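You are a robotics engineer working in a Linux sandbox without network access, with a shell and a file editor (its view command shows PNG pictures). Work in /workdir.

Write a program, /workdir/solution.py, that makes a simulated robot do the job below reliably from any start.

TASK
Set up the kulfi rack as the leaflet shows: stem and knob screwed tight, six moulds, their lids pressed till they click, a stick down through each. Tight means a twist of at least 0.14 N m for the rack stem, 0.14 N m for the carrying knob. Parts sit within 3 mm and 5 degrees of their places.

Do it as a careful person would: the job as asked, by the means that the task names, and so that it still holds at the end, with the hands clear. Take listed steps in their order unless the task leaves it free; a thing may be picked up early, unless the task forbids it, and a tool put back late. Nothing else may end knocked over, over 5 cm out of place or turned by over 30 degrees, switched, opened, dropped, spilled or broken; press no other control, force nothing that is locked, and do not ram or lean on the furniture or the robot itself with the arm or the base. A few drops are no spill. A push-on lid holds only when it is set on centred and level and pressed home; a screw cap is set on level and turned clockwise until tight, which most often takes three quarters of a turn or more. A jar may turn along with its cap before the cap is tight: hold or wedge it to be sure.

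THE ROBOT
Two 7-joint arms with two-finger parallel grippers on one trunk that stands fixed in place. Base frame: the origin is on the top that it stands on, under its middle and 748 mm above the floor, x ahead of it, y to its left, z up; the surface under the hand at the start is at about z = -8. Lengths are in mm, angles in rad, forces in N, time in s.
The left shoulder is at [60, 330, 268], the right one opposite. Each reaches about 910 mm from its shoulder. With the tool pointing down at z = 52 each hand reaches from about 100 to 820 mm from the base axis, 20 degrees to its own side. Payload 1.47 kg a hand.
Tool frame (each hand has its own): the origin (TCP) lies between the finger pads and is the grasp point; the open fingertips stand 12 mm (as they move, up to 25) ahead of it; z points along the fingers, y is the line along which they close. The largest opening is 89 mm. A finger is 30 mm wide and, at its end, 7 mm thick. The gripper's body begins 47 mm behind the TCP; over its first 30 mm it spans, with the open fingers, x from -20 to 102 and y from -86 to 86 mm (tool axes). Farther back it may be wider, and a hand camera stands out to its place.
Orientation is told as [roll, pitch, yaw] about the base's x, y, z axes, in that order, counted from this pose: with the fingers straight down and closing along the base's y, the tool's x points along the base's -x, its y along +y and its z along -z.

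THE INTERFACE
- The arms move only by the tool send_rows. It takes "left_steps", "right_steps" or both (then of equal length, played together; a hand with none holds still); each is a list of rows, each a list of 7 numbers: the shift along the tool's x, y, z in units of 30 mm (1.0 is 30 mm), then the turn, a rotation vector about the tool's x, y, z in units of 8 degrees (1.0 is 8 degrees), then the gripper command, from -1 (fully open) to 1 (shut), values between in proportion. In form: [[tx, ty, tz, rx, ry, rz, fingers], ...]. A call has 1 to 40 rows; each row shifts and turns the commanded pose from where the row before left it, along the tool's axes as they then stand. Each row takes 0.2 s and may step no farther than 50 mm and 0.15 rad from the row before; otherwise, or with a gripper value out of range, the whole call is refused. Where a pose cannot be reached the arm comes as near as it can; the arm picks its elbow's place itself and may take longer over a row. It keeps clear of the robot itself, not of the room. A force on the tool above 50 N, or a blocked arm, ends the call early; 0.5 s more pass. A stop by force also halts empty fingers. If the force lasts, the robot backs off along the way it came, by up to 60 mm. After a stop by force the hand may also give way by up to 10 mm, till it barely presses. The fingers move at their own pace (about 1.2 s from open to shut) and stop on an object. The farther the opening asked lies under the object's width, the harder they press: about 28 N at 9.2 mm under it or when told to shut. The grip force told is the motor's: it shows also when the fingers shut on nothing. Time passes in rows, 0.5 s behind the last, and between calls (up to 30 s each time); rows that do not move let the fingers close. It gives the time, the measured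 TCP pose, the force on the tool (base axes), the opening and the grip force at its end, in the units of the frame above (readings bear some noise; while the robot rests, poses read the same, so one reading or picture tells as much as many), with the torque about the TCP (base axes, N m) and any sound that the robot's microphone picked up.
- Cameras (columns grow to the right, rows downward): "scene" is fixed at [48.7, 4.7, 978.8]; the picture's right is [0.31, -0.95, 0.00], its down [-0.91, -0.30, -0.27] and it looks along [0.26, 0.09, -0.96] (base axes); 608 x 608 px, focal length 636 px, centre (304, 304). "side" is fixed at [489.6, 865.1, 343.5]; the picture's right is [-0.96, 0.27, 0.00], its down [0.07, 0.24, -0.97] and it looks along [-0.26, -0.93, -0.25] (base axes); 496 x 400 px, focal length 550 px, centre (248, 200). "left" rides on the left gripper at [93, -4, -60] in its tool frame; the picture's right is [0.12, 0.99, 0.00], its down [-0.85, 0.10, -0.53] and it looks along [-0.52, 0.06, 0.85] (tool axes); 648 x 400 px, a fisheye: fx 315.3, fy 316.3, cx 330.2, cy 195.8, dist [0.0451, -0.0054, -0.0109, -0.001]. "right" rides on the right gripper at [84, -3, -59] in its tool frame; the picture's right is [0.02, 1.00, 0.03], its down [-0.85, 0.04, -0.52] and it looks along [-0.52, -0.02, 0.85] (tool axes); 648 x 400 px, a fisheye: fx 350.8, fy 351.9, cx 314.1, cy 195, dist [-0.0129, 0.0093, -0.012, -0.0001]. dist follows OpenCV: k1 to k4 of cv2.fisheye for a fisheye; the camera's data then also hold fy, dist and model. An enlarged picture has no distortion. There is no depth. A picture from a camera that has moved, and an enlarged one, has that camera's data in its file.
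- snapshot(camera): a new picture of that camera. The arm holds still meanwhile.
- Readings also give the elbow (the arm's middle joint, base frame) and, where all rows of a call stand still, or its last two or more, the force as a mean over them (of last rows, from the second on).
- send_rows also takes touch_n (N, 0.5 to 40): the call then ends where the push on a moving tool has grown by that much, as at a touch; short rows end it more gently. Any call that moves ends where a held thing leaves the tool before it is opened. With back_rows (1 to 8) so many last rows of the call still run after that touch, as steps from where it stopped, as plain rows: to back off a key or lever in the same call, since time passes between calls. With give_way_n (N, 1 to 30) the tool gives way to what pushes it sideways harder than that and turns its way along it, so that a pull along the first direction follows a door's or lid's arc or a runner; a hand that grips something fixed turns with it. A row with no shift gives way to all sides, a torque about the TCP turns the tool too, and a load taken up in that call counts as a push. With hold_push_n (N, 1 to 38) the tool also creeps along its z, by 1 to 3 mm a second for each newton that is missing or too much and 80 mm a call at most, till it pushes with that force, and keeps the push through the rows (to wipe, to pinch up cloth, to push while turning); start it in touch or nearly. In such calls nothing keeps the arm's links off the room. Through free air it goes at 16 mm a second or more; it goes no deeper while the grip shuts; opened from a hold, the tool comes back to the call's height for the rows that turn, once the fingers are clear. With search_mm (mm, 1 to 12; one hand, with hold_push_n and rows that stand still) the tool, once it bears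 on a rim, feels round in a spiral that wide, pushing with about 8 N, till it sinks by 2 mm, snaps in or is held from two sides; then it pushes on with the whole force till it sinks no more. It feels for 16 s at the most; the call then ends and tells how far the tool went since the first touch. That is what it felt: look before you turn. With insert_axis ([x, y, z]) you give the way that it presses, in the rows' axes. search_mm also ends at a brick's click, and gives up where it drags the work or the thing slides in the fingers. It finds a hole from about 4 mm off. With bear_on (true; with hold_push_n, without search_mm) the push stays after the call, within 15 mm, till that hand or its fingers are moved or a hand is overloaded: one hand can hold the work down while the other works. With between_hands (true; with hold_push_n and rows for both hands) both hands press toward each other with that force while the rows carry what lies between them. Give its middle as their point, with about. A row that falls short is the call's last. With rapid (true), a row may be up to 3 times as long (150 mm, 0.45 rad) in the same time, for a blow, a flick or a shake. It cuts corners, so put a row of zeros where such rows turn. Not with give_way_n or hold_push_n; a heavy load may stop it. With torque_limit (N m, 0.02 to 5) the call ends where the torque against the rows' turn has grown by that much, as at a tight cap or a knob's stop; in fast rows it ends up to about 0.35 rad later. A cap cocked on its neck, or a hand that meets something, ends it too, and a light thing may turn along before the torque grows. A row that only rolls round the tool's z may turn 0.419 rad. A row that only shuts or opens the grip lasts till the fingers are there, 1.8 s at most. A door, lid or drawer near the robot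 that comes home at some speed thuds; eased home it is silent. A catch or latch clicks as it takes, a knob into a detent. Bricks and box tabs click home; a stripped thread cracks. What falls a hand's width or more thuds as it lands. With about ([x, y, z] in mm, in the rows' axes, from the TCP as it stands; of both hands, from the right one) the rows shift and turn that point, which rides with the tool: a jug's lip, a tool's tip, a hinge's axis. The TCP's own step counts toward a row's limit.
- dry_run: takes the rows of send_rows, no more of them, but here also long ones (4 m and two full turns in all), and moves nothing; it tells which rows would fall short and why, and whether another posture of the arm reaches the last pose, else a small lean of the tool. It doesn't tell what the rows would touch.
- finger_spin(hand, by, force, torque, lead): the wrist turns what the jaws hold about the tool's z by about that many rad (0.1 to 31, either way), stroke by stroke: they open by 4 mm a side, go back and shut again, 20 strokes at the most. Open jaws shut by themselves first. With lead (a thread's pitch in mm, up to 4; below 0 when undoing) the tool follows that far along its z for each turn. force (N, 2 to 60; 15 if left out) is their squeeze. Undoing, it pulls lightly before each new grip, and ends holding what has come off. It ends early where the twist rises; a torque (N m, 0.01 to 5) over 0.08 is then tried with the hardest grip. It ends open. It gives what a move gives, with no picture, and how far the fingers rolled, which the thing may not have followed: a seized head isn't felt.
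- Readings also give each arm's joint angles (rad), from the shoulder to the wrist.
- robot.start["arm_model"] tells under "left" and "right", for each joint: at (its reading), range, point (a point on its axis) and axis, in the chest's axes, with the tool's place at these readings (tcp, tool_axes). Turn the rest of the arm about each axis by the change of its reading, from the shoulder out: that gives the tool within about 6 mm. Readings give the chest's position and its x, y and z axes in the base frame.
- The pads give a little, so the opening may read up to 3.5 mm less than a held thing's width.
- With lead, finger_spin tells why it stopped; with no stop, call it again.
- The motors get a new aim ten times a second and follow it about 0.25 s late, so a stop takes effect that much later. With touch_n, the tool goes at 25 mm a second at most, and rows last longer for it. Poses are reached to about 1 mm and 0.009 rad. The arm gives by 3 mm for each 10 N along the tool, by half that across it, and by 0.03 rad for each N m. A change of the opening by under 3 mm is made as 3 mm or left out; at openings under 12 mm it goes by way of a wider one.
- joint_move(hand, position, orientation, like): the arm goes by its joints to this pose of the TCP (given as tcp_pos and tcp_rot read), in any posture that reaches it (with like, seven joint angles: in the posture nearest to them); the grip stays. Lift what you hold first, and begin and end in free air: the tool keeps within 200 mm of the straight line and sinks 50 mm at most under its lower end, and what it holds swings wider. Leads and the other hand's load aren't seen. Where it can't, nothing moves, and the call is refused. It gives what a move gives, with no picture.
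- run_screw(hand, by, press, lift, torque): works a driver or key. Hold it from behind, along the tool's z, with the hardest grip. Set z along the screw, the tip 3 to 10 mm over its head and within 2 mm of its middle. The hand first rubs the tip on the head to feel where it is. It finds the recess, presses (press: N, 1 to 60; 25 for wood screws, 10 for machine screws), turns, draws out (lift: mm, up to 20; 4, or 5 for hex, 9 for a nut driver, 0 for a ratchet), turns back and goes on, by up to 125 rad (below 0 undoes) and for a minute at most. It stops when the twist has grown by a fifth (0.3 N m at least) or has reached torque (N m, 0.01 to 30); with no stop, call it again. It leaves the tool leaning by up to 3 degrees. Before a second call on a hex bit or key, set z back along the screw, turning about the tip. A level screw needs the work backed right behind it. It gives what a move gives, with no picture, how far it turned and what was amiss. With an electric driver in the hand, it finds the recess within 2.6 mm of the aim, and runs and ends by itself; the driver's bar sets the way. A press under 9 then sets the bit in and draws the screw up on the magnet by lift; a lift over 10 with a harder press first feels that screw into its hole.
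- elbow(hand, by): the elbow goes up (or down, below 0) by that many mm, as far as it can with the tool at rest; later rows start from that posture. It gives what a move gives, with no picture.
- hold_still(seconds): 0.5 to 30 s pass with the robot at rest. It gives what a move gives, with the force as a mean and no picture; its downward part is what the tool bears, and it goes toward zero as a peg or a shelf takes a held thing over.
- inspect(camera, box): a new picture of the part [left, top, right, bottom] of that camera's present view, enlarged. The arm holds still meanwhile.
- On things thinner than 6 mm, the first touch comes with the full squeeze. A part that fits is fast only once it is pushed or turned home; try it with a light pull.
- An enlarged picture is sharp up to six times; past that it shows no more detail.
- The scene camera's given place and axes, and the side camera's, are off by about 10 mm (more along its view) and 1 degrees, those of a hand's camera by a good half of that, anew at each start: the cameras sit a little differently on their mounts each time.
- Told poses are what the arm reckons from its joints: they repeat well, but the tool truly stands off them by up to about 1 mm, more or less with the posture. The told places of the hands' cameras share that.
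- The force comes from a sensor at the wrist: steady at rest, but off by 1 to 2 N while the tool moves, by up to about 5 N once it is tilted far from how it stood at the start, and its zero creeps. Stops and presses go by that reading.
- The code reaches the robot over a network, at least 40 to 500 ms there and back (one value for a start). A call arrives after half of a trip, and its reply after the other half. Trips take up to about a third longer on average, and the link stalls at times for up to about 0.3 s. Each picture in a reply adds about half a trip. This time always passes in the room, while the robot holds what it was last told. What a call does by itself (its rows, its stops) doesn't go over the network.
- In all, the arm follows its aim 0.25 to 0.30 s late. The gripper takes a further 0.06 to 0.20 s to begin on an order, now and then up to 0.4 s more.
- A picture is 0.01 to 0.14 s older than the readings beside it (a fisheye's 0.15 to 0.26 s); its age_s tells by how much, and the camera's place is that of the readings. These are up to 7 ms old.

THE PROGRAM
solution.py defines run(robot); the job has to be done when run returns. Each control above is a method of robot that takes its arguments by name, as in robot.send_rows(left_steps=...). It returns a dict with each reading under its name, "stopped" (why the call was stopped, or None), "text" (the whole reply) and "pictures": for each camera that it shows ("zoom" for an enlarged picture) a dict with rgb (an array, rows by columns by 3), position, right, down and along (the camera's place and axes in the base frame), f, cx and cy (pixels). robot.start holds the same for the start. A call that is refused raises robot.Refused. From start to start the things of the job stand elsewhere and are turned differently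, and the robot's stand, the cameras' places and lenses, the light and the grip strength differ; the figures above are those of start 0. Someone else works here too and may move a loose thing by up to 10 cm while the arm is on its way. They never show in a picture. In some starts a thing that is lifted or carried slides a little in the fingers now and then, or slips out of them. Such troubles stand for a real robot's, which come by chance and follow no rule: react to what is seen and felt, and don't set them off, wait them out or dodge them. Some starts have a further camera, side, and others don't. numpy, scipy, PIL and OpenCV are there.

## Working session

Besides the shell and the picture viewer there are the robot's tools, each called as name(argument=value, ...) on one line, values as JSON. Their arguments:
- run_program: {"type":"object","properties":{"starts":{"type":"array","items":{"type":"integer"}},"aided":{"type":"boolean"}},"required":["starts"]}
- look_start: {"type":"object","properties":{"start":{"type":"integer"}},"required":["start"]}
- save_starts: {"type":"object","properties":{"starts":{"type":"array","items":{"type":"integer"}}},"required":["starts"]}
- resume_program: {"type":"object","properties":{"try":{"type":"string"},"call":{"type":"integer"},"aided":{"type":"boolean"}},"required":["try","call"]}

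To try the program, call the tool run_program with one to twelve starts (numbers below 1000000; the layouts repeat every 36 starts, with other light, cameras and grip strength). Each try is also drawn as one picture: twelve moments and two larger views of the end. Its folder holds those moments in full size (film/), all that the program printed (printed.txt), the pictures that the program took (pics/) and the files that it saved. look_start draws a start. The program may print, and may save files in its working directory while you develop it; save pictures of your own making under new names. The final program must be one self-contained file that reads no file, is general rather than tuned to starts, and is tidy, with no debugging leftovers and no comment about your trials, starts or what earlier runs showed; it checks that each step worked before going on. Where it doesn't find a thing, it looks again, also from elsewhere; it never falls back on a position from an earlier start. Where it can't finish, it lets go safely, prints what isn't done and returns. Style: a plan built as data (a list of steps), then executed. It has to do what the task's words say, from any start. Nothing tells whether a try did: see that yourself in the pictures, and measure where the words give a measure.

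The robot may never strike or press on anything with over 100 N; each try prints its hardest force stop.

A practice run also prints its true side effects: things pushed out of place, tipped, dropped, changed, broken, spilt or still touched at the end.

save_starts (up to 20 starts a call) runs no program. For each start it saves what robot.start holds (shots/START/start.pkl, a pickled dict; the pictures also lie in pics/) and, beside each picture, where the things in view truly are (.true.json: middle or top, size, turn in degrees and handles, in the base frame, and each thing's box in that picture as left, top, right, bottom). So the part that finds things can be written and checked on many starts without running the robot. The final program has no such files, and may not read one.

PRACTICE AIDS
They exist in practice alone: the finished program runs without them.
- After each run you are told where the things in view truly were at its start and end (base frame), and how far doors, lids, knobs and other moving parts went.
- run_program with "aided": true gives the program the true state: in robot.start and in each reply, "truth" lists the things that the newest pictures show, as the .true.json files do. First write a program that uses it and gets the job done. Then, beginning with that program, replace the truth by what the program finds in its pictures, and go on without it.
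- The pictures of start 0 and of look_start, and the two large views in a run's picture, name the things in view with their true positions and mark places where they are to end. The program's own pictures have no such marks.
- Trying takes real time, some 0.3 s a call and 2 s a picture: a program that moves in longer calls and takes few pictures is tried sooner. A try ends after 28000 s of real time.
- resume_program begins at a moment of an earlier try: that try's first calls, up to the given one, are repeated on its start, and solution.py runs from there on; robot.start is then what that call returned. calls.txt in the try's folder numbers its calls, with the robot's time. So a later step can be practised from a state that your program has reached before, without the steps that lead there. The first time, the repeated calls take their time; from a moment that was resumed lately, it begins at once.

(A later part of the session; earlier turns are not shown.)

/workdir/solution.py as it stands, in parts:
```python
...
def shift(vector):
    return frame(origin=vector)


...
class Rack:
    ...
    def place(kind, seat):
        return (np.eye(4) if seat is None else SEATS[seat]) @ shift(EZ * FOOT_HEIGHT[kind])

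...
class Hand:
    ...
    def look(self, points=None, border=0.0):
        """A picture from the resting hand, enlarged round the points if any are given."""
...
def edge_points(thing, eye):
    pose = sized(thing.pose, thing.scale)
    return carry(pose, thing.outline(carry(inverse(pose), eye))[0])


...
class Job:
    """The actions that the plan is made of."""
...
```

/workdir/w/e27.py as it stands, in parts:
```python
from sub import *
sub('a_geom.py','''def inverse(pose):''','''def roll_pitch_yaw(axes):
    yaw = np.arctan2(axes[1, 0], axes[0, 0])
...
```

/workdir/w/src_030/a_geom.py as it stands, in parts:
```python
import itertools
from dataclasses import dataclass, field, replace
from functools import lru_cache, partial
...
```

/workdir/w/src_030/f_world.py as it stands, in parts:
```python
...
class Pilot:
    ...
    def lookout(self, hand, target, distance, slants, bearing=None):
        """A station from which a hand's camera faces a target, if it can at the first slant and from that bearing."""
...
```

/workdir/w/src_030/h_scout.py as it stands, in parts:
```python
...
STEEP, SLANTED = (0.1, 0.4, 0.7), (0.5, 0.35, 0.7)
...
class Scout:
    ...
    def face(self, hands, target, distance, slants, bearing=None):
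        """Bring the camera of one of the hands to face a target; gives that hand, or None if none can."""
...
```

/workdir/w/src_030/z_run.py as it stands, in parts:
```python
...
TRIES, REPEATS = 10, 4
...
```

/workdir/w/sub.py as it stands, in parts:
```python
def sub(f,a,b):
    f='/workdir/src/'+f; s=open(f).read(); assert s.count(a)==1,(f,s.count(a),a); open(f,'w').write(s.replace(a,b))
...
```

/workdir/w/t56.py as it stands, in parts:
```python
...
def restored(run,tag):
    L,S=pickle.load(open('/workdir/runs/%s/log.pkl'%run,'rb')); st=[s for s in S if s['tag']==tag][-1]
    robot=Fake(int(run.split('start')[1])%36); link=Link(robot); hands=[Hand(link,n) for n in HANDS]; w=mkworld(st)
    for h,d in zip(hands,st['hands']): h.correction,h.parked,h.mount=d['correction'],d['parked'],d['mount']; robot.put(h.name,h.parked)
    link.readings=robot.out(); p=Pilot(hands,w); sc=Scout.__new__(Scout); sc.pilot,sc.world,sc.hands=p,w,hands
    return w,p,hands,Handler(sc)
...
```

```bash
cd /workdir; cat src/h_scout.py src/i_handle.py
```

```text
# ---------------------------------------------------------------- looking round

# Distance, slant and bearing of the looks at the rack that calibrate a hand's camera.
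CALIBRATION_LOOKS = ((330, 0.15, -1.4), (200, 0.65, 0.0), (320, 0.6, 1.4), (210, 0.4, 2.8))
# Places to look at, in the mat's frame: a grid over the mat and the table before it, then the table round them.
NEAR_PLACES = ((100, -90), (100, -270), (-70, -270), (-230, -270), (-230, -90), (-70, -90),
               (100, 90), (-70, 90), (100, 270), (-70, 270), (-230, 270), (-230, 90))
FAR_PLACES = ((-380, 130), (-380, -130), (-190, -480), (50, -480), (270, -370), (270, 370), (50, 480), (-190, 480))
STEEP, SLANTED = (0.1, 0.4, 0.7), (0.5, 0.35, 0.7)
# The support that a fit needs where a part is expected, and where it is newly found.
LIKELY, RACK_SEEN, FALLEN_SEEN = 0.35, 0.32, 0.08
SURE = {"stick block": 0.6, "stem block": 0.6, "lid": 0.47, "knob": 0.55, "mould": 0.55, "stem": 0.55, "stick": 0.55}


class Scout:
    """Keeps the world up to date by looking."""

    def __init__(self, link, pilot):
        self.link, self.pilot, self.world, self.hands = link, pilot, pilot.world, pilot.hands
        self.lost_near = None   # where a part that is missing now was last known to be

    def face(self, hands, target, distance, slants, bearing=None):
        """Bring the camera of one of the hands to face a target; gives that hand, or None if none can."""
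        station = self.pilot.go(lambda: best(self.pilot.lookout(hand, target, distance, slants, bearing)
                                             for hand in hands))
        if station is None:
            return None
        if not station.hand.held:
            station.hand.grip(FULL_OPENING)
        station.hand.settle()
        return station.hand

    def places(self, grid):
        return [carry(self.world.mat, (x, y, 20)) for x, y in grid]

    def spot_mat(self):
        self.world.mat, self.world.mat_half = find_mat(View(self.link.snapshot("scene")))

    def spot_rack(self, hand):
        """The rack as a hand first sees it: where the scene camera shows it, or else anywhere on the table."""
        world = self.world
        scene = View(self.link.snapshot("scene"))
        rough = find_rack(scene, carry(world.mat, (-90, 0, 0)), 250, world.rack)
        guesses = [carry(rack.pose, EZ * 35) for rack in (world.rack, rough) if rack]
        for target in guesses + self.places(NEAR_PLACES):
            if self.face([hand], target, 330, (0.15, 0.4), hand.arm.side * CALIBRATION_LOOKS[0][2]):
                rack = find_rack(hand.look(), target, SCAN_SPAN, world.rack)
                if rack and rough and world.rack is None:
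                    mat, world.mat_half = find_mat(scene)
                    world.mat = shift(np.clip(rack.pose[:3, 3] - rough.pose[:3, 3], -50, 50)) @ mat
                if rack:
                    return rack
        raise Trouble("the rack wasn't found")

    def calibrate(self, hand):
        """Measure the rack and the mount of a hand's camera on pictures from several sides."""
        world, rack, views = self.world, self.spot_rack(hand), []
        target = carry(rack.pose, EZ * 35)
        for distance, slant, bearing in CALIBRATION_LOOKS:
            if self.face([hand], target, distance, (slant, 0.55, 0.3), hand.arm.side * bearing):
                views.append(hand.look(target[None], 110))
        if len(views) < 3:
            raise Trouble("the rack can't be seen from enough sides")
        for lean in (0 * EZ, *(0.06 * heading(np.arange(6) * np.pi / 3 - np.pi / 2))):
            guess = Rack(about(shift(target), np.r_[0, 0, 0, lean]) @ rack.pose, rack.scale)
            share, fitted, correction = fit_mount(guess, views)
            if share > 0.6:
                fitted.scale = (fitted.scale + (world.rack or fitted).scale) / 2
                world.rack, hand.correction = fitted, correction
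                return self.level_mat()
        raise Trouble("the pictures of the rack don't agree")

    def level_mat(self):
        """Take the mat's height from the rack, which rests on it, on the table, or on both."""
        world = self.world
        rim = carry(sized(world.rack.pose, world.scale), circle(PLATE_RADIUS, 0)[0])
        if np.ptp(rim[:, 2]) > 4:
            world.mat[2, 3] = rim[:, 2].min() + MAT_THICKNESS
        else:
            world.mat[2, 3] = rim[:, 2].mean() + MAT_THICKNESS * (world.inside_mat(rim.mean(0)) < -45)

    def track_rack(self, hand, guesses=()):
        """Measure the rack again from where a hand is; tells whether it is about where it was, or is guessed."""
        world, guesses = self.world, guesses or [self.world.rack]
        solids = world.fixtures() + world.things(world.rack) + (hand.load.solids() if hand.held else [])
        view = hand.look(edge_points(guesses[0], hand.eye), 15)
        share, seen = max((measure_rack(view, guess, solids) for guess in guesses), key=lambda fit: fit[0])
        dev_note("rack", seen=seen.pose, fitted=list(seen.fitted), share=share)  # DEV
        print("   rack", seen.pose[:3, 3], rotvec(seen.pose) * 57.3, "share %.2f" % share)  # DEV
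        if share > RACK_SEEN:
            world.rack.pose = seen.pose
        return share > RACK_SEEN

    def regain_rack(self, hand):
        """Find the rack again: by a better look at where it was, or else anywhere and turned any way."""
        for guesses in (lambda: [self.world.rack], lambda: self.spot_rack(hand).turnings()):
            guesses = guesses()
            if self.face([hand], guesses[0].top, 300, (0.3, 0.1, 0.6)) and self.track_rack(hand, guesses):
                return
        raise Trouble("the rack wasn't found again")

    def verify(self, view, part, least, *without):
        """Measure a part on an enlarged picture; tells whether it is there. Some things are known not to hide it."""
        solids = self.world.things(part, *without)
        share, seen = measure(view, part, solids + self.world.fixtures())
        there = share > least and is_plain(view, seen, solids, 0.1)
        dev_note("examine", part=(part.kind, part.pose), seen=seen.pose, share=share)  # DEV
        print("   examine", part.kind, seen.middle, "tilt %.1f" % np.degrees(seen.tilt), "moved", seen.top - part.top, "share %.2f" % share, there)  # DEV
        if there:
            part.pose = seen.pose
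        return there

    def examine(self, hand, part, least, *without):
        return self.verify(hand.look(edge_points(part, hand.eye), 10), part, least, *without)

    def missing(self):
        """The kinds of which there should be more than are known."""
        known = [part.kind for part in self.world.loose] + [kind for kind, _ in self.world.rack.fitted]
        known += [hand.held.kind for hand in self.hands if hand.held]
        return [kind for kind, count in COUNTS.items() if known.count(kind) < count]

    def scan(self, hand, centre):
        """Look for missing parts that stand round a place, and note those that are found; gives the picture."""
        world, view = self.world, hand.look()
        for kind in self.missing():
            tried = []
            for part in sightings(view, world, kind, centre) if SHAPES[kind].stands() else ():
                if (kind not in self.missing() or not world.has_room(part)
                        or len(tried) >= 3 or any(norm(part.top - top) < 10 for top in tried)):
                    continue
                if self.examine(hand, part, SURE[kind]) and world.has_room(part):
                    world.add(part)
                else:
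                    tried.append(part.top)
        return view

    def confirm(self, guess, least):
        """A fallen part if a close look shows it. It may lie beside the guess, as a highlight can pass for its side."""
        hand, pivot = self.face(self.hands, guess.middle, 260, STEEP), shift(guess.middle)
        if hand is None:
            return None
        view = hand.look(edge_points(guess, hand.eye), 20)
        if self.verify(view, replace(guess), SURE[guess.kind] + 0.05):
            return guess
        _, x = refine([view], guess, pivot, (9, 9, 1, 0.02, 0.02, 0.08), self.world.filled(fallen=True), 2500,
                      (1.5, 1.0, 0.6, 0.4, 0.4))
        part = guess.moved(about(pivot, x))
        if self.verify(view, part, SURE[part.kind] + 0.05) and self.world.has_room(part, fallen=True):
            return part
        return guess if self.verify(view, replace(guess), least) else None

    def gather_fallen(self, views, places, leaning):
        """Note the missing parts that several pictures show fallen round some places."""
        world = self.world
        for kind in (kind for kind in self.missing() if isinstance(SHAPES[kind], Shape)):
            for view in views:
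                view.disregard(world.outlines(view.eye))
            for score, part in fallen(views, world, kind, places, leaning)[:8]:
                if score > 0.06: print("   fallen", kind, leaning, part.middle, part.pose[:3, 2], "score %.2f" % score, world.has_room(part, True))  # DEV
                if score > FALLEN_SEEN and kind in self.missing() and world.has_room(part, fallen=True):
                    part = self.confirm(part, SURE[kind] - (score > 2 * FALLEN_SEEN) * 0.15)
                    if part:
                        world.add(max(part, part.reversed(), key=world.handiness) if part.shape.reversible else part)

    def restock(self, block):
        """Look for missing parts in the holes of a block."""
        for part in block.contents():
            if part.kind in self.missing() and not self.world.standing_at([part]):
                hand = self.face(self.hands, part.middle, 240, (0.7, 0.5, 0.35), np.pi)
                if hand and self.examine(hand, part, SURE[part.kind] - 0.12):
                    self.world.add(part)

    def rounds(self):
        """Rounds of looks, each of (place, slants, bearing), from the likeliest on."""
        grid = self.places(NEAR_PLACES)
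        if self.lost_near is not None:
            near = np.append(self.lost_near[:2], self.world.mat[2, 3] + 20)
            grid.sort(key=lambda place: norm(place - near))
            yield [(near, STEEP, None)] + [(near, SLANTED, k * np.pi / 2) for k in range(4)]
        yield [(place, STEEP, None) for place in grid]
        yield [(place, STEEP, None) for place in self.places(FAR_PLACES)]
        yield [(place, SLANTED, None) for place in grid]

    def survey(self):
        """Look round the table till everything is found."""
        world, views, searched = self.world, [], []
        for looks in self.rounds():
            for place, slants, bearing in looks:
                hand = self.missing() and self.face(self.hands, place, 330, slants, bearing)
                if self.missing(): print("survey", place, bearing, hand and hand.name, self.missing())  # DEV
                if hand:
                    views.append(self.scan(hand, place))
            if world.surveyed:
                for block in [part for part in world.loose if part not in searched]:
                    self.restock(block)
                    searched.append(block)
            elif len(views) <= len(NEAR_PLACES):
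                world.mat, world.mat_half = fit_mat(world, views)
                world.leaflet_span = fit_leaflet(world, views)
            places, slants, _ = zip(*looks)
            self.gather_fallen(views, places, leaning=False)
            if SLANTED in slants:
                self.gather_fallen(views, places, leaning=True)
            if not self.missing():
                break
        world.surveyed, self.lost_near = True, None

    def lose(self, hand, part):
        """Forget a part that isn't where it was, and its block's load if that has moved too, and look for them."""
        world, gone = self.world, [part]
        for block in world.parts(f"{part.kind} block"):
            load, top = world.standing_at(block.contents()), block.top
            if part in load and self.face([hand], top, 330, STEEP):
                there = self.examine(hand, block, LIKELY)
                gone += [] if there else [block]
                gone += [] if there and norm((block.top - top)[:2]) < 2.5 else load
        world.loose = [other for other in world.loose if other not in gone]
        self.lost_near = part.middle
        self.survey()


# ---------------------------------------------------------------- handling parts

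# Groups of leans that a hand may have from the axis of what it holds, from the most natural on.
LEANS = ((0.0, 0.13, 0.26), (0.4, -0.25, -0.5), (-0.7, -0.85, -1.0), (-1.15, -1.3, -np.pi / 2))
ANY_LEANS = LEANS + ((1.2, np.pi / 2, 1.8), (-1.8, -2.1, -2.4, 2.1), (np.pi, -2.8))
BANKS = (-0.25, 0.25, -0.5, 0.5)    # how far from one side a lying part may be taken
SPARES = (14, 7)    # how much wider than a part the fingers open
PICK_RISE = 100 * EZ
TOUCH = 4.0


def steepest(poses):
    """Of some tool poses, the one that points down the most."""
    return poses[poses[:, 2, 2].argmin()]


class Handler:
    """Takes parts up and puts them down."""

    def __init__(self, scout):
        self.scout, self.pilot, self.world, self.hands = scout, scout.pilot, scout.world, scout.hands
        self.failures = []      # tool poses at which a part couldn't be taken

    def holder(self):
        return next((hand for hand in self.hands if hand.held), None)

    def failures_at(self, part):
        return [pose for pose in self.failures if norm(pose[:3, 3] - part.on_axis(part.hold.height)) < 35]

    def approach(self, hand, part, poses, rise, bonus=0.0, things=None):
        """The best station for taking or leaving a part at one of some tool poses, or None."""
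        things = self.world.things(part) if things is None else things
        bonus -= 20 * sum((poses[:, :3, 1] @ failure[:3, 1]) ** 8 for failure in self.failures_at(part))
        for spare in SPARES:
            balls = hand.balls(part.width, part.width + spare)
            station = self.pilot.station(hand, poses, rise, balls, things, bonus + 0.5 * spare, -1 if hand.held else 1)
            if station:
                return replace(station, part=part, opening=part.width + spare)
        return None

    def reach(self, choose, what):
        station = self.pilot.go(choose)
        if station is None:
            raise NoWay(f"{what} can't be reached")
        return station

    def grasp(self, hand, part, lean, bank=0.0, things=None):
        """A station for taking a part with some lean and bank: as deep as the ground allows, or with the very tips."""
        poses, palm = part.pose @ SPINS @ part.grip(lean), hand.palm()
        if gap_to_solids(placed(poses[:1], palm), palm[:, 3], part.solids())[0] < 5:
            return None
        poses, spot = [steepest(poses)] if part.lying else poses, part.on_axis(part.hold.height)
        ground = self.world.ground(spot) + 1.5
        if spot[2] < ground + 4 and part.lying and abs(poses[0][2, 0]) > 0.15:
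            return None
        banked = part.pose @ turn(EZ * bank) @ inverse(part.pose)
        stations = (self.approach(hand, part, banked @ [kept_above(pose, part.width, floor) for pose in poses],
                                  banked[:3, :3] @ PICK_RISE, -cost - 20 * abs(bank), things)
                    for floor, cost in ((ground, 0), (spot[2] - 3, 12)) if floor >= ground)
        return next(filter(None, stations), None)

    def choose_pick(self, parts, delivery, groups=LEANS, banks=(0.0,)):
        """A station at the first of some parts that can be taken with a grip for which delivery has a station too."""
        onward = lru_cache(lambda hand, lean: delivery(hand, parts[0].grip(lean)))

        def rated(hand, part, lean, bank):
            station = self.grasp(hand, part, lean, bank)
            then = station and onward(hand, lean)
            return then and replace(station, merit=station.merit + then.merit)

        stations = (best(itertools.starmap(rated, itertools.product(self.hands, [part], leans, banks)))
                    for leans in groups for part in parts)
        return next(filter(None, stations), None)

    def descend(self, station, goal):
        """Bring the open fingers down round a part; round one that lies they may bear lightly on the ground."""
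        hand, part, up = station.hand, station.part, unit(station.rise)
        hand.move(shift(up * (part.hold.depth + 28 + part.lying * part.shape.radius)) @ goal, stride=10)
        touched = hand.feel(shift(-4.5 * up * part.lying) @ goal, TOUCH + 1)
        if up @ (hand.pose - goal)[:3, 3] > 3 + part.lying:
            station.withdraw()
            raise Trouble(f"the fingers met something on their way to the {part.kind}")
        if touched and part.lying:
            hand.move(shift(-2 * EZ) @ hand.pose)

    def pick(self, station):
        """From its hover, take a loose part up."""
        hand, part = station.hand, station.part
        grip = inverse(part.pose) @ station.pose
        hand.grip(station.opening)
        hand.move(shift(0.6 * station.rise) @ station.pose)
        hand.settle()
        try:
            if not self.scout.examine(hand, part, LIKELY):
                raise Trouble(f"the {part.kind} isn't where it was")
            self.descend(station, part.pose @ grip)
            hand.grip(0)
            if not hand.spans(part):
                raise Trouble(f"the fingers missed the {part.kind}")
        except Trouble:
            self.failures.append(station.pose)
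            self.release(station)
            self.scout.lose(hand, part)
            raise
        self.world.loose.remove(part)
        hand.held = part.moved(inverse(hand.pose))
        station.withdraw()
        self.check_grip(hand)

    def berths(self, part, tilt, height, reserved):
        """Poses a little over free spots of the mat, for leaving a part at a tilt and taking it by its top later."""
        world, rest = self.world, part.shape.rest(tilt, part.scale)
        laid = [Part(part.kind, shift(spot + height * EZ) @ spin @ rest, part.scale)
                for spot in world.free_spots(part, reserved) for spin in SPINS[::2]]
        lean = -np.pi / 2 if part.kind == "stick" else -0.7
        return [there.pose for there in laid
                if not tilt or any(self.grasp(hand, there, lean, things=world.things(part)) for hand in self.hands)]

    def landings(self, part, reserved=()):
        """For each way to leave a part, the best first, what gives the station for it from a hand and its grip."""
        def landing(berths, hand, grip):
            turned = inverse(berths[0]) @ steepest(berths[0] @ SPINS @ grip)
            return self.approach(hand, part, berths @ turned, PICK_RISE)

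        ways = [(tilt, 3) for tilt in part.shape.tilts if tilt < np.pi]
        ways = (self.berths(part, tilt, height, reserved) for tilt, height in ways + [(max(ways)[0], 20)])
        return (partial(landing, berths) for berths in ways if berths)

    def put_down(self, station):
        """From its hover, set the held part down, and see how it comes to rest."""
        hand = station.hand
        hand.move(shift(20 * EZ) @ station.pose)
        hand.feel(shift(-12 * EZ) @ station.pose, TOUCH)
        self.check_grip(hand)
        self.scout.lost_near = hand.load.middle
        self.release(station)
        self.scout.survey()

    def unload(self, reserved=()):
        """Put down what a hand holds, if anything."""
        hand = self.holder()
        if hand:
            stations = (self.pilot.go(partial(landing, hand, inverse(hand.held.pose)))
                        for landing in self.landings(hand.held, reserved))
            station = next(filter(None, stations), None)
            if station is None:
                raise NoWay("no free place can be reached")
            self.put_down(station)

    def set_aside(self, parts, reserved=()):
        """Move one of some parts to a roomy place, and leave it upright if one grip can turn it so far."""
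        for banks, part in itertools.product([(0.0,), BANKS], parts):
            for landing in self.landings(part, reserved):
                for part.taken_at in range(len(part.shape.holds)):
                    station = self.pilot.go(partial(self.choose_pick, [part], landing, ANY_LEANS, banks))
                    if station:
                        print("  aside", station.hand.name, station.pose[:3, 3], "lean %.2f" % angle_between(station.pose[:3, 2], -part.pose[:3, 2]), "open %.0f" % station.opening)  # DEV
                        self.pick(station)
                        return self.unload(reserved)
            part.taken_at = 0
        raise NoWay(f"no {parts[0].kind} can be reached")

    @staticmethod
    def check_grip(hand):
        if not hand.spans(hand.held):
            raise Trouble(f"the {hand.held.kind} has slipped out")

    @staticmethod
    def release(station):
        station.hand.grip(station.opening)
        station.hand.held = None
        station.withdraw()

    def recover(self):
        """After a trouble, note whether a part has left the fingers, and over what place."""
        hand = self.holder()
        if hand:
            hand.settle()
            if not hand.spans(hand.held):
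                self.scout.lost_near, hand.held = hand.load.middle, None
```

```bash
cd /workdir; cat src/j_assemble.py src/z_run.py
```

```text
# ---------------------------------------------------------------- assembling

@dataclass(frozen=True)
class Joint:
    """How a part goes onto the rack; heights are those of the part over its place."""
    host: str       # the part that it goes onto, unless that is the rack itself
    entry: float    # where it may first touch
    rest: float     # it is in once it stands lower than this
    probes: tuple = (0, 0)      # how far off its place it is tried in turn, the way that the camera judges worst


JOINTS = {"stem": Joint(None, 14, 7), "knob": Joint("stem", 12, 9.5), "mould": Joint(None, 38, 2.5),
          "lid": Joint("mould", 7, 4.5), "stick": Joint("lid", 87, 20, (0, 0, 4, -4, 8, -8))}
SIGHTING_GAP = 28       # from a held part to its host while both are measured
THREAD_PITCH = 1.0
SNUG, TIGHT, TIGHT_ENOUGH = 0.07, 0.25, 0.19    # twists in N m
HELD_PRESS, FINGERTIP_PRESS = 26, 38            # forces on a lid
SPRING = 0.3            # how far the arm gives along the tool, in mm for each newton


def twisted(reply):
    """Whether a call ended at its torque limit."""
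    if reply["stopped"] and "torque" not in reply["stopped"]:
        raise Trouble(reply["stopped"])
    return bool(reply["stopped"])


def sits(part, goal, height):
    """Whether a part stands over its goal, and at most so high."""
    offset = (part.middle - goal.middle) @ goal.pose[:3, :3]
    return (norm(offset[:2]) < 4 and offset[2] < height * goal.scale
            and angle_between(part.pose[:3, 2], goal.pose[:3, 2]) < 0.06 + 0.01 * height)


def rolls(angle, stride, push=0.0):
    """Steps that advance along the tool by push and then roll about it."""
    count = max(1, int(np.ceil(abs(angle) / stride)))
    return [(0, 0, push, 0, 0, 0)] + [(0, 0, 0, 0, 0, angle / count)] * count


class Fitter:
    """Puts parts onto the rack and makes them fast."""

    def __init__(self, handler):
        self.handler, self.scout, self.pilot, self.world = handler, handler.scout, handler.pilot, handler.world
        self.clicked = set()

    def delivery(self, kind, seat, hand, grip):
        """A station at which a hand with some grip brings a part to its place."""
        goal = self.world.rack.member(kind, seat)
        rise = goal.pose[:3, 2] * (JOINTS[kind].entry * goal.scale + SIGHTING_GAP + 25)
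        return self.handler.approach(hand, goal, goal.pose @ SPINS @ grip, rise)

    def fetch(self, kind, seat):
        """Have a part of a kind in a grip with which it can be brought to its place; gives the hand."""
        world, handler, delivery = self.world, self.handler, partial(self.delivery, kind, seat)
        hand = handler.holder()
        if hand and (hand.held.kind, hand.held.taken_at) == (kind, 0) and delivery(hand, inverse(hand.held.pose)):
            return hand
        handler.unload()
        for _ in range(4):
            parts = sorted(world.parts(kind), key=lambda part: (len(handler.failures_at(part)), part.tilt > 1,
                                                                norm(part.middle - world.rack.top)))
            if not parts:
                raise Trouble(f"no {kind} was found")
            station = self.pilot.go(partial(handler.choose_pick, parts, delivery))
            if station:
                print("  pick", station.hand.name, station.pose[:3, 3], "lean %.2f" % angle_between(station.pose[:3, 2], -station.part.pose[:3, 2]), "open %.0f" % station.opening)  # DEV
                handler.pick(station)
                return station.hand
            handler.set_aside(parts)
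        raise Trouble(f"no grip on a {kind} leads to its place")

    def sight(self, hand, seat):
        """Measure the held part and what it goes onto in one picture; gives the part as it is to stand."""
        rack, kind = self.world.rack, hand.held.kind
        goal = rack.member(kind, seat)
        host = JOINTS[kind].host and rack.member(JOINTS[kind].host, seat)
        view = hand.look(np.vstack([edge_points(part, hand.eye) for part in (hand.load, host) if part]), 8)
        share, seen = measure_held(view, hand.load, hand.pose)
        dev_note("held", part=(kind, hand.load.pose), seen=seen.pose, share=share)  # DEV
        print("   held foot", (inverse(hand.pose) @ seen.pose - hand.held.pose)[:3, 3], "turn %.1f" % np.degrees(angle_between(seen.pose[:3, 2], hand.load.pose[:3, 2])), "share %.2f" % share)  # DEV
        if share > LIKELY:
            hand.held = seen.moved(inverse(hand.pose))
        if not host:
            return goal
        motion, share = match(view, host, shift(host.top), (2, 2, 0.5, 0.003, 0.003, 0.003), 3, hand.load.solids())
        dev_note("host", part=(host.kind, host.pose), seen=motion @ host.pose, share=share)  # DEV
        print("   host", host.moved(motion).top - host.top, "share %.2f" % share)  # DEV
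        return goal.moved(motion) if share > LIKELY else goal

    def insert(self, station, seat):
        """From the hover, lower the held part into its place till it rests there."""
        hand, joint, axis = station.hand, JOINTS[station.part.kind], unit(station.rise)
        entry = joint.entry * self.world.scale

        def over(goal, height):
            return shift(axis * height) @ onto(hand.load.pose, goal.pose) @ hand.pose

        hand.move(over(self.world.rack.member(station.part.kind, seat), entry + SIGHTING_GAP))
        hand.settle()
        goal = self.sight(hand, seat)
        for last, probe in zip((None, *joint.probes), joint.probes):
            aside = shift(probe * unit(np.cross(axis, hand.pose[:3, 1])))
            if probe != last:
                hand.move(aside @ over(goal, entry + 8), tolerance=1.2, stride=10)
            hand.feel(aside @ over(goal, -3), TOUCH)
            self.handler.check_grip(hand)
            height = axis @ (hand.load.pose - goal.pose)[:3, 3]
            print("   rests at %.1f" % height, hand.reading("ft_force"))  # DEV
            if height < joint.rest * self.world.scale:
                return
        station.withdraw()
        raise Trouble(f"the {goal.kind} stuck {height:.0f} mm over its place")

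    @staticmethod
    def press(station, force):
        """Push on from a touch, with up to a force."""
        station.hand.feel(shift(-(SPRING * force + 7) * unit(station.rise)) @ station.hand.pose, force, stride=1)

    def accept(self, hand, kind, seat):
        """Note a part as fitted if a hand's camera shows it in its place, and as loose if it only stands near it."""
        rack = self.world.rack
        goal, seen = rack.member(kind, seat), rack.member(kind, seat)
        if self.scout.examine(hand, seen, SURE[kind] - 0.1):
            if sits(seen, goal, JOINTS[kind].rest):
                rack.fitted.append((kind, seat))
            else:
                self.world.add(seen)
        return (kind, seat) in rack.fitted

    def look_at_place(self, kind, seat):
        """Bring a camera to face a place on the rack from outside; gives the hand."""
        goal = self.world.rack.member(kind, seat)
        hand = self.scout.face(self.handler.hands, goal.top, 220, SLANTED, rotvec(goal.pose)[2])
        if hand is None:
            raise NoWay(f"the place of the {kind} can't be seen")
        return hand

    def set_on(self, kind, seat=None):
        """Bring a part to its place on the rack; a lid is pressed while it is still held."""
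        scout, handler = self.scout, self.handler
        if kind in scout.missing() and not handler.holder():
            if self.accept(self.look_at_place(kind, seat), kind, seat):
                return
            if scout.lost_near is not None or not self.world.parts(kind):
                scout.survey()
        hand = self.fetch(kind, seat)
        station = handler.reach(partial(self.delivery, kind, seat, hand, inverse(hand.held.pose)), "its place")
        hand.settle()
        handler.check_grip(hand)
        if not scout.track_rack(hand):
            scout.regain_rack(hand)
            station = handler.reach(partial(self.delivery, kind, seat, hand, inverse(hand.held.pose)), "its place")
        if norm(self.world.rack.member(kind, seat).top - station.part.top) > 4:
            raise Trouble("the rack has been moved")
        clicks = hand.link.clicks
        self.insert(station, seat)
        if kind == "lid":
            self.press(station, HELD_PRESS)
        handler.release(station)
        hand.settle()
        if kind == "lid" and hand.link.clicks > clicks:
            self.clicked.add(seat)
        if not self.accept(hand, kind, seat):
            scout.lost_near = station.part.middle
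            raise Trouble(f"the {kind} isn't seen in its place")

    def roll_room(self, hand, way):
        """How far a hand can roll where it is: clockwise for a way of 1, back for -1. The whole arm joins in."""
        arm, q, balls = hand.arm, hand.joints[None], hand.balls(hand.width)
        angles = np.arange(0, arm.high[6] - 0.25 - way * arm.side * q[0, 6], 0.1)[1:]
        for angle in angles:
            q = np.vstack([q, arm.solve((arm.tool(q[0]) @ turn(EZ * way * angle))[None], q[-1:], 2)[0]])
        solids = self.world.fixtures() + self.world.things(self.world.rack)
        spare = np.minimum.reduce([gap_to_solids(placed(arm.tool(q), balls), balls[:, 3], solids) - 10,
                                   self.pilot.arm_gaps(hand, q, balls) - 5])
        return way * 0.1 * np.cumprod(spare[1:] > min(0, spare[0] - 2)).sum()

    def take_by(self, kind):
        """Bring a hand down round the stem or the knob on the rack, along its axis; gives the station."""
        world, handler = self.world, self.handler
        part = world.rack.member(kind, None)
        poses, rise = part.pose @ SPINS @ part.grip(0), 70 * part.pose[:3, 2]
        station = handler.reach(lambda: best(handler.approach(hand, part, poses, rise, things=world.things(world.rack))
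                                             for hand in handler.hands), f"the {kind}")
        hand = station.hand
        hand.grip(station.opening)
        hand.settle()
        seen = replace(part)
        if not self.scout.examine(hand, seen, LIKELY, world.rack):
            self.scout.regain_rack(hand)
            raise Trouble(f"the {kind} isn't where it was")
        height = part.hold.height
        handler.descend(station, shift(seen.on_axis(height) - part.on_axis(height)) @ station.pose)
        return station

    def wind(self, station):
        """Turn what stands between the fingers clockwise, stroke by stroke, till it is tight."""
        hand, snug, pushes = station.hand, False, itertools.cycle((12, 18, 8))
        for _ in range(24):
            hand.send(rolls(max(self.roll_room(hand, -1), -0.8 if snug else -np.inf), 0.41, -0.7))
            room, zero = self.roll_room(hand, 1), hand.twist
            hand.grip(0)
            if not hand.spans(station.part):
                raise Trouble(f"the fingers missed the {station.part.kind}")
            if snug:
                push = SPRING * next(pushes)
                if twisted(hand.send(rolls(min(room, 0.5), 0.04, push), torque_limit=TIGHT)):
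                    return
                print("   slow twist %.2f" % (hand.twist - zero), hand.reading("ft_force"))  # DEV
                if hand.twist - zero > TIGHT_ENOUGH:
                    return
                snug = hand.twist - zero > SNUG
                hand.send(rolls(0, 1, 0.7 - push))
            else:
                push = 0.7 + THREAD_PITCH * room / (2 * np.pi)
                snug = twisted(hand.send(rolls(room, 0.41, push), torque_limit=SNUG))
                print("   stroke %.1f z %.1f twist %.2f" % (room, hand.pose[2, 3], hand.twist - zero), hand.reading("ft_force"))  # DEV
            hand.grip(station.part.width + 10)
        raise Trouble(f"the {station.part.kind} doesn't come tight")

    def work_on(self, kind, action):
        """Do something with a hand round the stem or the knob, let go, and see where the rack stands then."""
        station = self.take_by(kind)
        try:
            action(station)
        finally:
            self.handler.release(station)
            station.hand.settle()
            if not self.scout.track_rack(station.hand):
                self.scout.regain_rack(station.hand)

    def is_down(self, hand, kind, seat, height):
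        """Whether a hand's camera shows a fitted part at most so high over its place."""
        rack = self.world.rack
        seen = rack.member(kind, seat)
        return self.scout.examine(hand, seen, LIKELY, rack) and sits(seen, rack.member(kind, seat), height)

    def screw_tight(self, kind):
        self.work_on(kind, self.wind)
        if not self.is_down(self.pilot.working, kind, None, 2.5):
            raise Trouble(f"the {kind} isn't seen to be down")

    def carry_rack(self, place, station):
        hand, rack = station.hand, self.world.rack
        hand.grip(0)
        grip = inverse(rack.pose) @ hand.pose
        above, there = (onto(rack.pose, shift((*spot[:2], place[2]))) @ hand.pose for spot in (rack.pose[:3, 3], place))
        try:
            hand.move(shift(10 * EZ) @ above, stride=4)
            hand.move(shift(10 * EZ) @ there, stride=12)
            hand.feel(shift(-4 * EZ) @ there, TOUCH + 3, stride=2)
        finally:
            rack.pose = hand.pose @ inverse(grip)

    def steady(self):
        """Carry the rack by its knob farther onto the mat, if it would tip over the mat's edge under a push."""
        world = self.world
        self.handler.unload()
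        for _ in range(3):
            if world.footing() > -6:
                return
            place, in_way = world.room_for_rack()
            print("  steady", world.footing(), place - world.rack.pose[:3, 3], [part.kind for part in in_way])  # DEV
            for part in in_way:
                self.handler.set_aside([part], [post(shift(place), PLATE_RADIUS * world.scale, 0, 50)])
            self.work_on("knob", partial(self.carry_rack, place))
        raise Trouble("the rack still overhangs the mat's edge")

    def press_home(self, seat):
        """Press a lid with the fingertips if it hasn't clicked yet."""
        if seat in self.clicked:
            return
        lid, opening = self.world.rack.member("lid", seat), 14
        height = lid.shape.height * lid.scale + fingertip(opening) + 8
        poses = lid.pose @ SPINS @ shift(EZ * height) @ turn(EX * np.pi)
        station = self.handler.reach(lambda: best(
            self.pilot.station(hand, poses, 60 * lid.pose[:3, 2], hand.balls(opening), self.world.things())
            for hand in self.handler.hands), "the lid")
        hand, clicks = station.hand, station.hand.link.clicks
        hand.grip(opening)
        try:
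            hand.move(station.pose)
            hand.feel(shift(-12 * lid.pose[:3, 2]) @ station.pose, TOUCH)
            self.press(station, FINGERTIP_PRESS)
        finally:
            station.withdraw()
        if hand.link.clicks == clicks and not self.is_down(self.look_at_place("lid", seat), "lid", seat, 1):
            raise Trouble("the lid didn't click")


# ---------------------------------------------------------------- the job

TRIES, REPEATS = 10, 4


class Job:
    """The actions that the plan is made of."""

    def __init__(self, robot):
        link = Link(robot)
        self.hands = [Hand(link, name) for name in HANDS]
        self.world = World()
        self.pilot = Pilot(self.hands, self.world)
        self.scout = Scout(link, self.pilot)
        self.handler = Handler(self.scout)
        self.fitter = Fitter(self.handler)

    def plan(self):
        """The steps in their order, as (name, action, arguments...)."""
        pilot, scout, fitter, seats = self.pilot, self.scout, self.fitter, range(len(SEATS))
        return [
            ("find the mat", scout.spot_mat),
            *((f"clear the {hand.name} hand from the view", pilot.choose_parking, hand) for hand in self.hands),
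            *((f"measure the rack with the {hand.name} hand", scout.calibrate, hand) for hand in self.hands),
            ("find the parts", scout.survey),
            ("set the stem on", fitter.set_on, "stem"),
            ("screw the stem tight", fitter.screw_tight, "stem"),
            ("set the knob on", fitter.set_on, "knob"),
            ("screw the knob tight", fitter.screw_tight, "knob"),
            ("stand the rack firmly on the mat", fitter.steady),
            *((f"put mould {seat + 1} in", fitter.set_on, "mould", seat) for seat in seats),
            *(step for seat in seats for step in ((f"set lid {seat + 1} on", fitter.set_on, "lid", seat),
                                                  (f"click lid {seat + 1} home", fitter.press_home, seat))),
            *((f"put stick {seat + 1} in", fitter.set_on, "stick", seat) for seat in seats),
            ("take the hands clear", pilot.park),
        ]

    def attempt(self, name, action, *arguments):
        """Do a step, and again after a trouble that doesn't keep coming back; tells whether it was done."""
        troubles = []
        while len(troubles) < TRIES and all(troubles.count(trouble) < REPEATS for trouble in troubles):
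            try:
                self.handler.recover()
                action(*arguments)
                dev_state(self, name)  # DEV
                return True
            except Trouble as trouble:
                troubles.append(str(trouble))
                print(f"{name}: {trouble}")
        return False

    def give_up(self):
        """Put down what is held and take the hands clear."""
        self.attempt("put the held part down", self.handler.unload)
        self.attempt("take the hands clear", self.pilot.park)


def run(robot):
    job = Job(robot)
    plan = job.plan()
    plan = dev_plan(job, plan)  # DEV
    for index, step in enumerate(plan):
        if not job.attempt(*step):
            job.give_up()
            print("Not done:", "; ".join(name for name, *_ in plan[index:]))
            return
    print("The kulfi rack is set up.")
```

```bash
cd /workdir/w; cat t56.py; cat sub.py; cat resume.py; cat devtail.py | head -120
```

```text
from tw import *
def restored(run,tag):
    L,S=pickle.load(open('/workdir/runs/%s/log.pkl'%run,'rb')); st=[s for s in S if s['tag']==tag][-1]
    robot=Fake(int(run.split('start')[1])%36); link=Link(robot); hands=[Hand(link,n) for n in HANDS]; w=mkworld(st)
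    for h,d in zip(hands,st['hands']): h.correction,h.parked,h.mount=d['correction'],d['parked'],d['mount']; robot.put(h.name,h.parked)
    link.readings=robot.out(); p=Pilot(hands,w); sc=Scout.__new__(Scout); sc.pilot,sc.world,sc.hands=p,w,hands
    return w,p,hands,Handler(sc)
if __name__=='__main__':
    w,p,hands,H=restored('027_start112','put mould 5 in')
    m=w.parts('mould')[0]; print(m.pose,carry(inverse(w.mat),m.middle),carry(inverse(w.leaflet),np.array([m.pose[:3,3],m.top])),w.leaflet_span,w.mat_half)
    for m.taken_at in (0,1):
      for lean in sorted(sum(ANY_LEANS,())):
        pose=steepest(m.pose@SPINS@m.grip(lean)); pose=kept_above(pose,m.width,w.ground(m.on_axis(m.hold.height))+1.5); b=hands[0].balls(m.width,m.width+7)
        c=placed(pose[None],b); way=np.linspace(0,1,8)[:,None,None,None]*PICK_RISE
        print(m.taken_at,'%.2f'%lean,'z',pose[:3,2],'leaflet %.1f things %.1f floor %.1f'%(gap_to_solids(c+way,b[:,3],w.fixtures()).min(),gap_to_solids(c+way,b[:,3],w.things(m)).min(),gap_to_solids(c,b[:,3],w.floor()).min()),[bool(H.grasp(h,m,lean)) for h in hands])
def sub(f,a,b):
    f='/workdir/src/'+f; s=open(f).read(); assert s.count(a)==1,(f,s.count(a),a); open(f,'w').write(s.replace(a,b))
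def span(f,a,b,new):
    f='/workdir/src/'+f; s=open(f).read(); i=s.index(a); j=s.index(b,i) if b else len(s); open(f,'w').write(s[:i]+new+s[j:])
"""resume.py RUN 'tag' ['until'] : builds solution.py that goes on from that state"""
import sys,pickle,base64,os
log,S=pickle.load(open('/workdir/runs/%s/log.pkl'%sys.argv[1],'rb'))
st=[s for s in S if s['tag']==sys.argv[2]][-1]
if st['tag']=='surveyed': st['tag']='find the parts'
open('/workdir/w/_tail.py','w').write('RESUME = pickle.loads(base64.b64decode(%r))\nUNTIL = %r\n'%(base64.b64encode(pickle.dumps(st)).decode(),sys.argv[3] if len(sys.argv)>3 else None))
os.system('/workdir/w/build.sh dev /workdir/w/_tail.py '+' '.join(sys.argv[4:])); print('call',st['call'])


# ================= DEV ONLY
import pickle, time, traceback, base64
np.set_printoptions(suppress=True, precision=1, linewidth=220)
RESUME = None
UNTIL = None
class Recorder:
    def __init__(s, robot):
        s.robot, s.start, s.Refused, s.log = robot, dict(robot.start), robot.Refused, []
        s.t0 = time.time(); s.base = RESUME['call'] if RESUME else 0
        if RESUME: s.start['pictures'] = {c: s.snapshot(camera=c)['pictures'][c] for c in ('scene', 'left', 'right')}
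    def __getattr__(s, name):
        def call(**k):
            t = time.time()
            try: o = getattr(s.robot, name)(**k)
            except s.Refused as e:
                s.log.append((name, k, str(e))); print('  #%d REFUSED' % s.count(), name, e); raise
            e = dict(o); e['pictures'] = {c: {a: b for a, b in p.items() if a != 'rgb'} for c, p in o['pictures'].items()}; e['real'] = time.time() - t
            s.log.append((name, k, e))
            extra = [l for l in o['text'].split('\n') if not l.startswith(('left_', 'right_', 'chest', 'clock')) and 'joints allow' not in l and 'as was asked' not in l and 'stops so far' not in l and 'mean' not in l]
            if extra and name not in ('snapshot', 'inspect'): print('  #%d t=%s' % (s.count(), o.get('clock')), name, extra)
            return o
        return call
    def count(s): return s.base + sum(not isinstance(l[2], str) for l in s.log)
def dev_state(job, tag):
    world, hands = job.world, job.hands
    P = lambda p: p and (p.kind, p.pose)
    st = dict(mat=world.mat.copy(), half=world.mat_half, span=world.leaflet_span, rack=world.rack and (world.rack.pose, world.rack.scale, list(world.rack.fitted)), loose=[P(p) for p in world.loose], surveyed=world.surveyed,
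              hands=[dict(correction=h.correction, parked=h.parked, mount=h.mount, opening=h.opening, held=P(h.held)) for h in hands], call=REC.count(), tag=tag,
              working=job.pilot.working and job.pilot.working.name, clicked=set(job.fitter.clicked))
    STATES.append(st)
    print('== [%s] call %d sim %.0f real %.0f cpu %.0f' % (tag, REC.count(), hands[0].link.readings['clock'], time.time() - REC.t0, time.process_time()))
def dev_plan(job, plan):
    names = [step[0] for step in plan]
    end = names.index(UNTIL) + 1 if UNTIL else None
    if not RESUME: return plan[:end]
    st, w = RESUME, job.world
    w.mat, w.mat_half, w.rack, w.surveyed = st['mat'], st['half'], Rack(*st['rack']), st.get('surveyed', True)
    w.loose = [Part(k, p, w.scale) for k, p in st['loose']]; w.leaflet_span = st.get('span', w.leaflet_span)
    for h, d in zip(job.hands, st['hands']):
        h.correction, h.parked, h.mount, h.opening = d['correction'], d['parked'], d['mount'], d['opening']
        if np.abs(h.joints - h.parked).max() > 0.1: job.pilot.working = h
    job.fitter.clicked = st.get('clicked', set())
    return plan[names.index(st['tag']) + 1:end]
STATES = []
def dev_note(tag, **k): REC.log[-1][2].setdefault('notes', []).append((tag, k))
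_run = run
def run(robot):
    global REC
    REC = Recorder(robot)
    try: _run(REC)
    except Exception: print(traceback.format_exc())
    finally:
        pickle.dump((REC.log, STATES), open('log.pkl', 'wb'))
        print('\n' * 2000)
```

```bash
cd /workdir/w; export OMP_NUM_THREADS=1; cat meas.py; python meas.py '030*'
```

```text
from dev import *
import re
for d in sorted(glob.glob('/workdir/runs/'+sys.argv[1])):
    L,S=pickle.load(open(d+'/log.pkl','rb')); L=[l for l in L if not isinstance(l[2],str)]; tw=[]; snaps=0; fmax=0; prev=None
    for i,(name,k,o) in enumerate(L):
        if 'left_tcp_pos' not in o: continue
        h='left' if 'left_steps' in k else 'right'
        if k.get('torque_limit')==0.25:
            t=lambda r:-np.array(r[h+'_ft_torque'])@FH(r,h).pose[:3,2]
            m=re.search(r'torque[^;]*',o['stopped'] or ''); tw.append('%.2f%s'%(t(o)-t(L[i-2][2]),'*' if m else ''))
        snaps+='snap' in o['text']; fmax=max(fmax,*(norm(np.array(o[x+'_ft_force'])) for x in HANDS))
    print(d.split('/')[-1],'twists',tw,'snaps',snaps,'max force %.0f'%fmax)
print([l[2]['stopped'] for l in L if l[1].get('torque_limit')==0.25][-1])
030_start108 twists ['-0.13*', '0.03', '0.01', '-0.13*'] snaps 6 max force 21
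030_start109 twists ['-0.11*', '-0.10*'] snaps 6 max force 34
030_start113 twists ['-0.10*', '-0.15*'] snaps 6 max force 37
030_start116 twists ['-0.16*', '0.03', '-0.13*'] snaps 6 max force 36
030_start118 twists ['-0.11*', '-0.12*'] snaps 6 max force 34
030_start122 twists ['-0.04*', '-0.16*'] snaps 6 max force 24
030_start124 twists ['-0.12*', '-0.11*'] snaps 6 max force 25
030_start127 twists ['-0.13*', '0.02', '0.03', '0.04', '0.02', '0.02', '0.03', '-0.16*'] snaps 6 max force 26
030_start131 twists ['-0.16*', '-0.03*'] snaps 6 max force 22
030_start133 twists ['-0.17*', '-0.20*'] snaps 6 max force 37
030_start143 twists ['-0.17*', '0.04', '-0.17*'] snaps 6 max force 37
030_start148 twists ['-0.20*', '-0.18*'] snaps 6 max force 23
stopped in row 8 (left hand): the torque grew by the amount asked; the commanded pose is now the measured one
```

```bash
cd /workdir/w; export OMP_NUM_THREADS=1; cat > t65.py <<'E'
from t56 import *
w,p,hands,H=restored('030_start148','find the parts')
for surveyed in (False,True):
  w.surveyed=surveyed
  for t in ([545.8,303.9,15],[-2.2,308,15],[767,-295,16]):
    print(surveyed,t,[(d,[bool(p.lookout(h,np.array(t,float),d,STEEP)) for h in hands]) for d in (260,300,330,380)])
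E
python t65.py
```

```text
False [545.8, 303.9, 15] [(260, [False, False]), (300, [True, True]), (330, [True, True]), (380, [True, True])]
False [-2.2, 308, 15] [(260, [False, False]), (300, [True, False]), (330, [True, True]), (380, [True, True])]
False [767, -295, 16] [(260, [False, False]), (300, [False, True]), (330, [False, True]), (380, [False, True])]
True [545.8, 303.9, 15] [(260, [True, True]), (300, [True, True]), (330, [True, True]), (380, [True, True])]
True [-2.2, 308, 15] [(260, [False, False]), (300, [True, False]), (330, [True, True]), (380, [True, True])]
True [767, -295, 16] [(260, [False, True]), (300, [False, True]), (330, [False, True]), (380, [False, True])]
```

```bash
cd /workdir/w; export OMP_NUM_THREADS=1; cat > e31.py <<'E'
from sub import *
sub('h_scout.py','''        hand, pivot = self.face(self.hands, guess.middle, 260, STEEP), shift(guess.middle)
        if hand is None:
            return None
        view = hand.look(edge_points(guess, hand.eye), 20)
''','''        hand = self.face(self.hands, guess.middle, 260, STEEP) or self.face(self.hands, guess.middle, 330, STEEP)
        if hand is None:
            return None
        view, pivot = hand.look(edge_points(guess, hand.eye), 20), shift(guess.middle)
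''')
sub('z_run.py','''TRIES, REPEATS = 10, 4
''','''TRIES, REPEATS = 10, 4
FIT_ERRORS = (ValueError, cv2.error)    # raised where a picture holds too little to fit a model to
''')
sub('z_run.py','except Trouble as trouble:','except (Trouble, *FIT_ERRORS) as trouble:')
E
python e31.py; ./build.sh final; cd /workdir; python -m pyflakes solution.py 2>&1 | head; awk 'length>120{print FILENAME": "FNR}' solution.py; grep -n -i 'dev\b\|dev_\|print(\|open(\|truth\|pickle\|trial\|earlier\|TODO' solution.py
python - <<'E'
import ast,re,collections
s=open('/workdir/solution.py').read(); t=ast.parse(s)
words=collections.Counter(re.findall(r'[A-Za-z_]\w*',s))
uses=collections.Counter()
for n in ast.walk(t):
    if isinstance(n,ast.Name) and isinstance(n.ctx,ast.Load): uses[n.id]+=1
    if isinstance(n,ast.Attribute) and isinstance(n.ctx,ast.Load): uses[n.attr]+=1
for n in ast.walk(t):
    if isinstance(n,(ast.FunctionDef,ast.ClassDef)) and not uses[n.name] and not n.name.startswith('__'): print('unused def',n.name)
    if isinstance(n,ast.Name) and isinstance(n.ctx,ast.Store) and not uses[n.id] and n.id!='_': print('unused name',n.id,n.lineno)
    if isinstance(n,ast.Attribute) and isinstance(n.ctx,ast.Store) and not uses[n.attr]: print('unused attr',n.attr,n.lineno)
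    if isinstance(n,(ast.Import,ast.ImportFrom)):
        for a in n.names:
            if not uses[a.asname or a.name]: print('unused import',a.name)
    if isinstance(n,ast.FunctionDef):
        loads={m.id for m in ast.walk(n) if isinstance(m,ast.Name) and isinstance(m.ctx,ast.Load)}
        for a in n.args.args:
            if a.arg not in loads and a.arg!='self': print('unused arg',n.name,a.arg)
        for m in ast.walk(n):
            if isinstance(m,ast.Name) and isinstance(m.ctx,ast.Store) and m.id not in loads and m.id!='_': print('unused local',n.name,m.id)
E
grep -n '#' solution.py | cut -c1-160
```

```text
2262 solution.py
python3.13: No module named pyflakes
2245:                print(f"{name}: {trouble}")
2260:            print("Not done:", "; ".join(name for name, *_ in plan[index:]))
2262:    print("The kulfi rack is set up.")
unused def run
9:# ---------------------------------------------------------------- geometry
98:# ---------------------------------------------------------------- pictures
303:# ---------------------------------------------------------------- the kit
304:# Sizes are in mm for a kit of scale 1; the scale is measured on the rack.
344:# The least and the most of each material's tint (green to purple) and warmth (blue to red), as log ratios.
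357:    depth: float        # how far the fingertips reach past that place
363:    profile: tuple      # its outside, from foot to top
364:    marks: tuple        # circles within its end faces
365:    bulk: tuple         # (radius, low, high) of cylinders that contain it
367:    tilts: tuple        # at which it can be left on level ground, the handiest first
368:    holds: tuple        # where it can be gripped, the usual place first
475:    taken_at: int = 0   # which of its shape's holds is used
585:# ---------------------------------------------------------------- arms
588:ELBOW_RANGE = 0.72, 3.0     # an arm that is stretched or folded farther swings its elbow by itself
589:# Balls that cover an arm with its joints at zero: link, then x, y (inward), z from the shoulder, and radius.
724:# ---------------------------------------------------------------- hands
742:        self.clicks = 0     # how many have been heard so far
777:        self.held = None    # a Part whose pose is in the tool's frame
778:        self.balked = []    # postures in which the arm fell short
889:# ---------------------------------------------------------------- the room
1021:# ---------------------------------------------------------------- getting about
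1026:# Postures to wait in; they turn the shoulder's bulge to the back, out of the other hand's way.
1041:    part: Part = None       # what is taken or left there
1042:    opening: float = None   # how far the fingers have room to open
1239:# ---------------------------------------------------------------- finding things in pictures
1518:# ---------------------------------------------------------------- looking round
1520:# Distance, slant and bearing of the looks at the rack that calibrate a hand's camera.
1522:# Places to look at, in the mat's frame: a grid over the mat and the table before it, then the table round them.
1527:# The support that a fit needs where a part is expected, and where it is newly found.
1537:        self.lost_near = None   # where a part that is missing now was last known to be
1733:# ---------------------------------------------------------------- handling parts
1735:# Groups of leans that a hand may have from the axis of what it holds, from the most natural on.
1738:BANKS = (-0.25, 0.25, -0.5, 0.5)    # how far from one side a lying part may be taken
1739:SPARES = (14, 7)    # how much wider than a part the fingers open
1754:        self.failures = []      # tool poses at which a part couldn't be taken
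1914:# ---------------------------------------------------------------- assembling
1919:    host: str       # the part that it goes onto, unless that is the rack itself
1920:    entry: float    # where it may first touch
1921:    rest: float     # it is in once it stands lower than this
1922:    probes: tuple = (0, 0)      # how far off its place it is tried in turn, the way that the camera judges worst
1927:SIGHTING_GAP = 28       # from a held part to its host while both are measured
1929:SNUG, TIGHT, TIGHT_ENOUGH = 0.07, 0.25, 0.19    # twists in N m
1930:HELD_PRESS, FINGERTIP_PRESS = 26, 38            # forces on a lid
1931:SPRING = 0.3            # how far the arm gives along the tool, in mm for each newton
2197:# ---------------------------------------------------------------- the job
2200:FIT_ERRORS = (ValueError, cv2.error)    # raised where a picture holds too little to fit a model to
```

```bash
cd /workdir/w; export OMP_NUM_THREADS=1; cat > e32.py <<'E'
from sub import *
sub('a_geom.py','''import itertools
from dataclasses''','''"""Sets up the kulfi rack: stem and knob screwed tight, six moulds, their lids clicked on, a stick through each.

The hands' cameras find the rack and the parts by fitting their outlines to the pictures. Each part is measured
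again before it is taken, while it is held and once it is in its place. Job.plan lists the steps; run carries them
out and repeats a step whose check fails.
"""
import itertools
from dataclasses''')
E
python e32.py; ./build.sh final; cp -r ../src src_031; cp ../solution.py final_031.py; head -16 ../solution.py; python - <<'E'
import random
random.seed(31)
lay=list(range(36)); random.shuffle(lay)
nums=[36*random.randrange(100,27000)+l for l in lay]
for k in range(3): print(nums[12*k:12*k+12],[n%36 for n in nums[12*k:12*k+12]])
E
```

```text
2268 solution.py
"""Sets up the kulfi rack: stem and knob screwed tight, six moulds, their lids clicked on, a stick through each.

The hands' cameras find the rack and the parts by fitting their outlines to the pictures. Each part is measured
again before it is taken, while it is held and once it is in its place. Job.plan lists the steps; run carries them
out and repeats a step whose check fails.
"""
import itertools
from dataclasses import dataclass, field, replace
from functools import lru_cache, partial

import cv2
import numpy as np
from scipy.spatial.transform import Rotation

# ---------------------------------------------------------------- geometry

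[251727, 857638, 259507, 494720, 693594, 785378, 649307, 74428, 64409, 215790, 422999, 162552] [15, 10, 19, 8, 18, 2, 11, 16, 5, 6, 35, 12]
[244100, 177763, 942687, 447637, 39434, 105182, 870692, 630276, 521098, 771725, 957803, 261208] [20, 31, 27, 13, 14, 26, 32, 24, 34, 29, 23, 28]
[248674, 943305, 513665, 864507, 437080, 232201, 393645, 759609, 969541, 262159, 572322, 52452] [22, 33, 17, 3, 4, 1, 21, 9, 25, 7, 30, 0]
```

```bash
cd /workdir; cmp solution.py w/final_031.py && echo same; ls runs | tail -3
```

```text
same
030_start133
030_start143
030_start148
```

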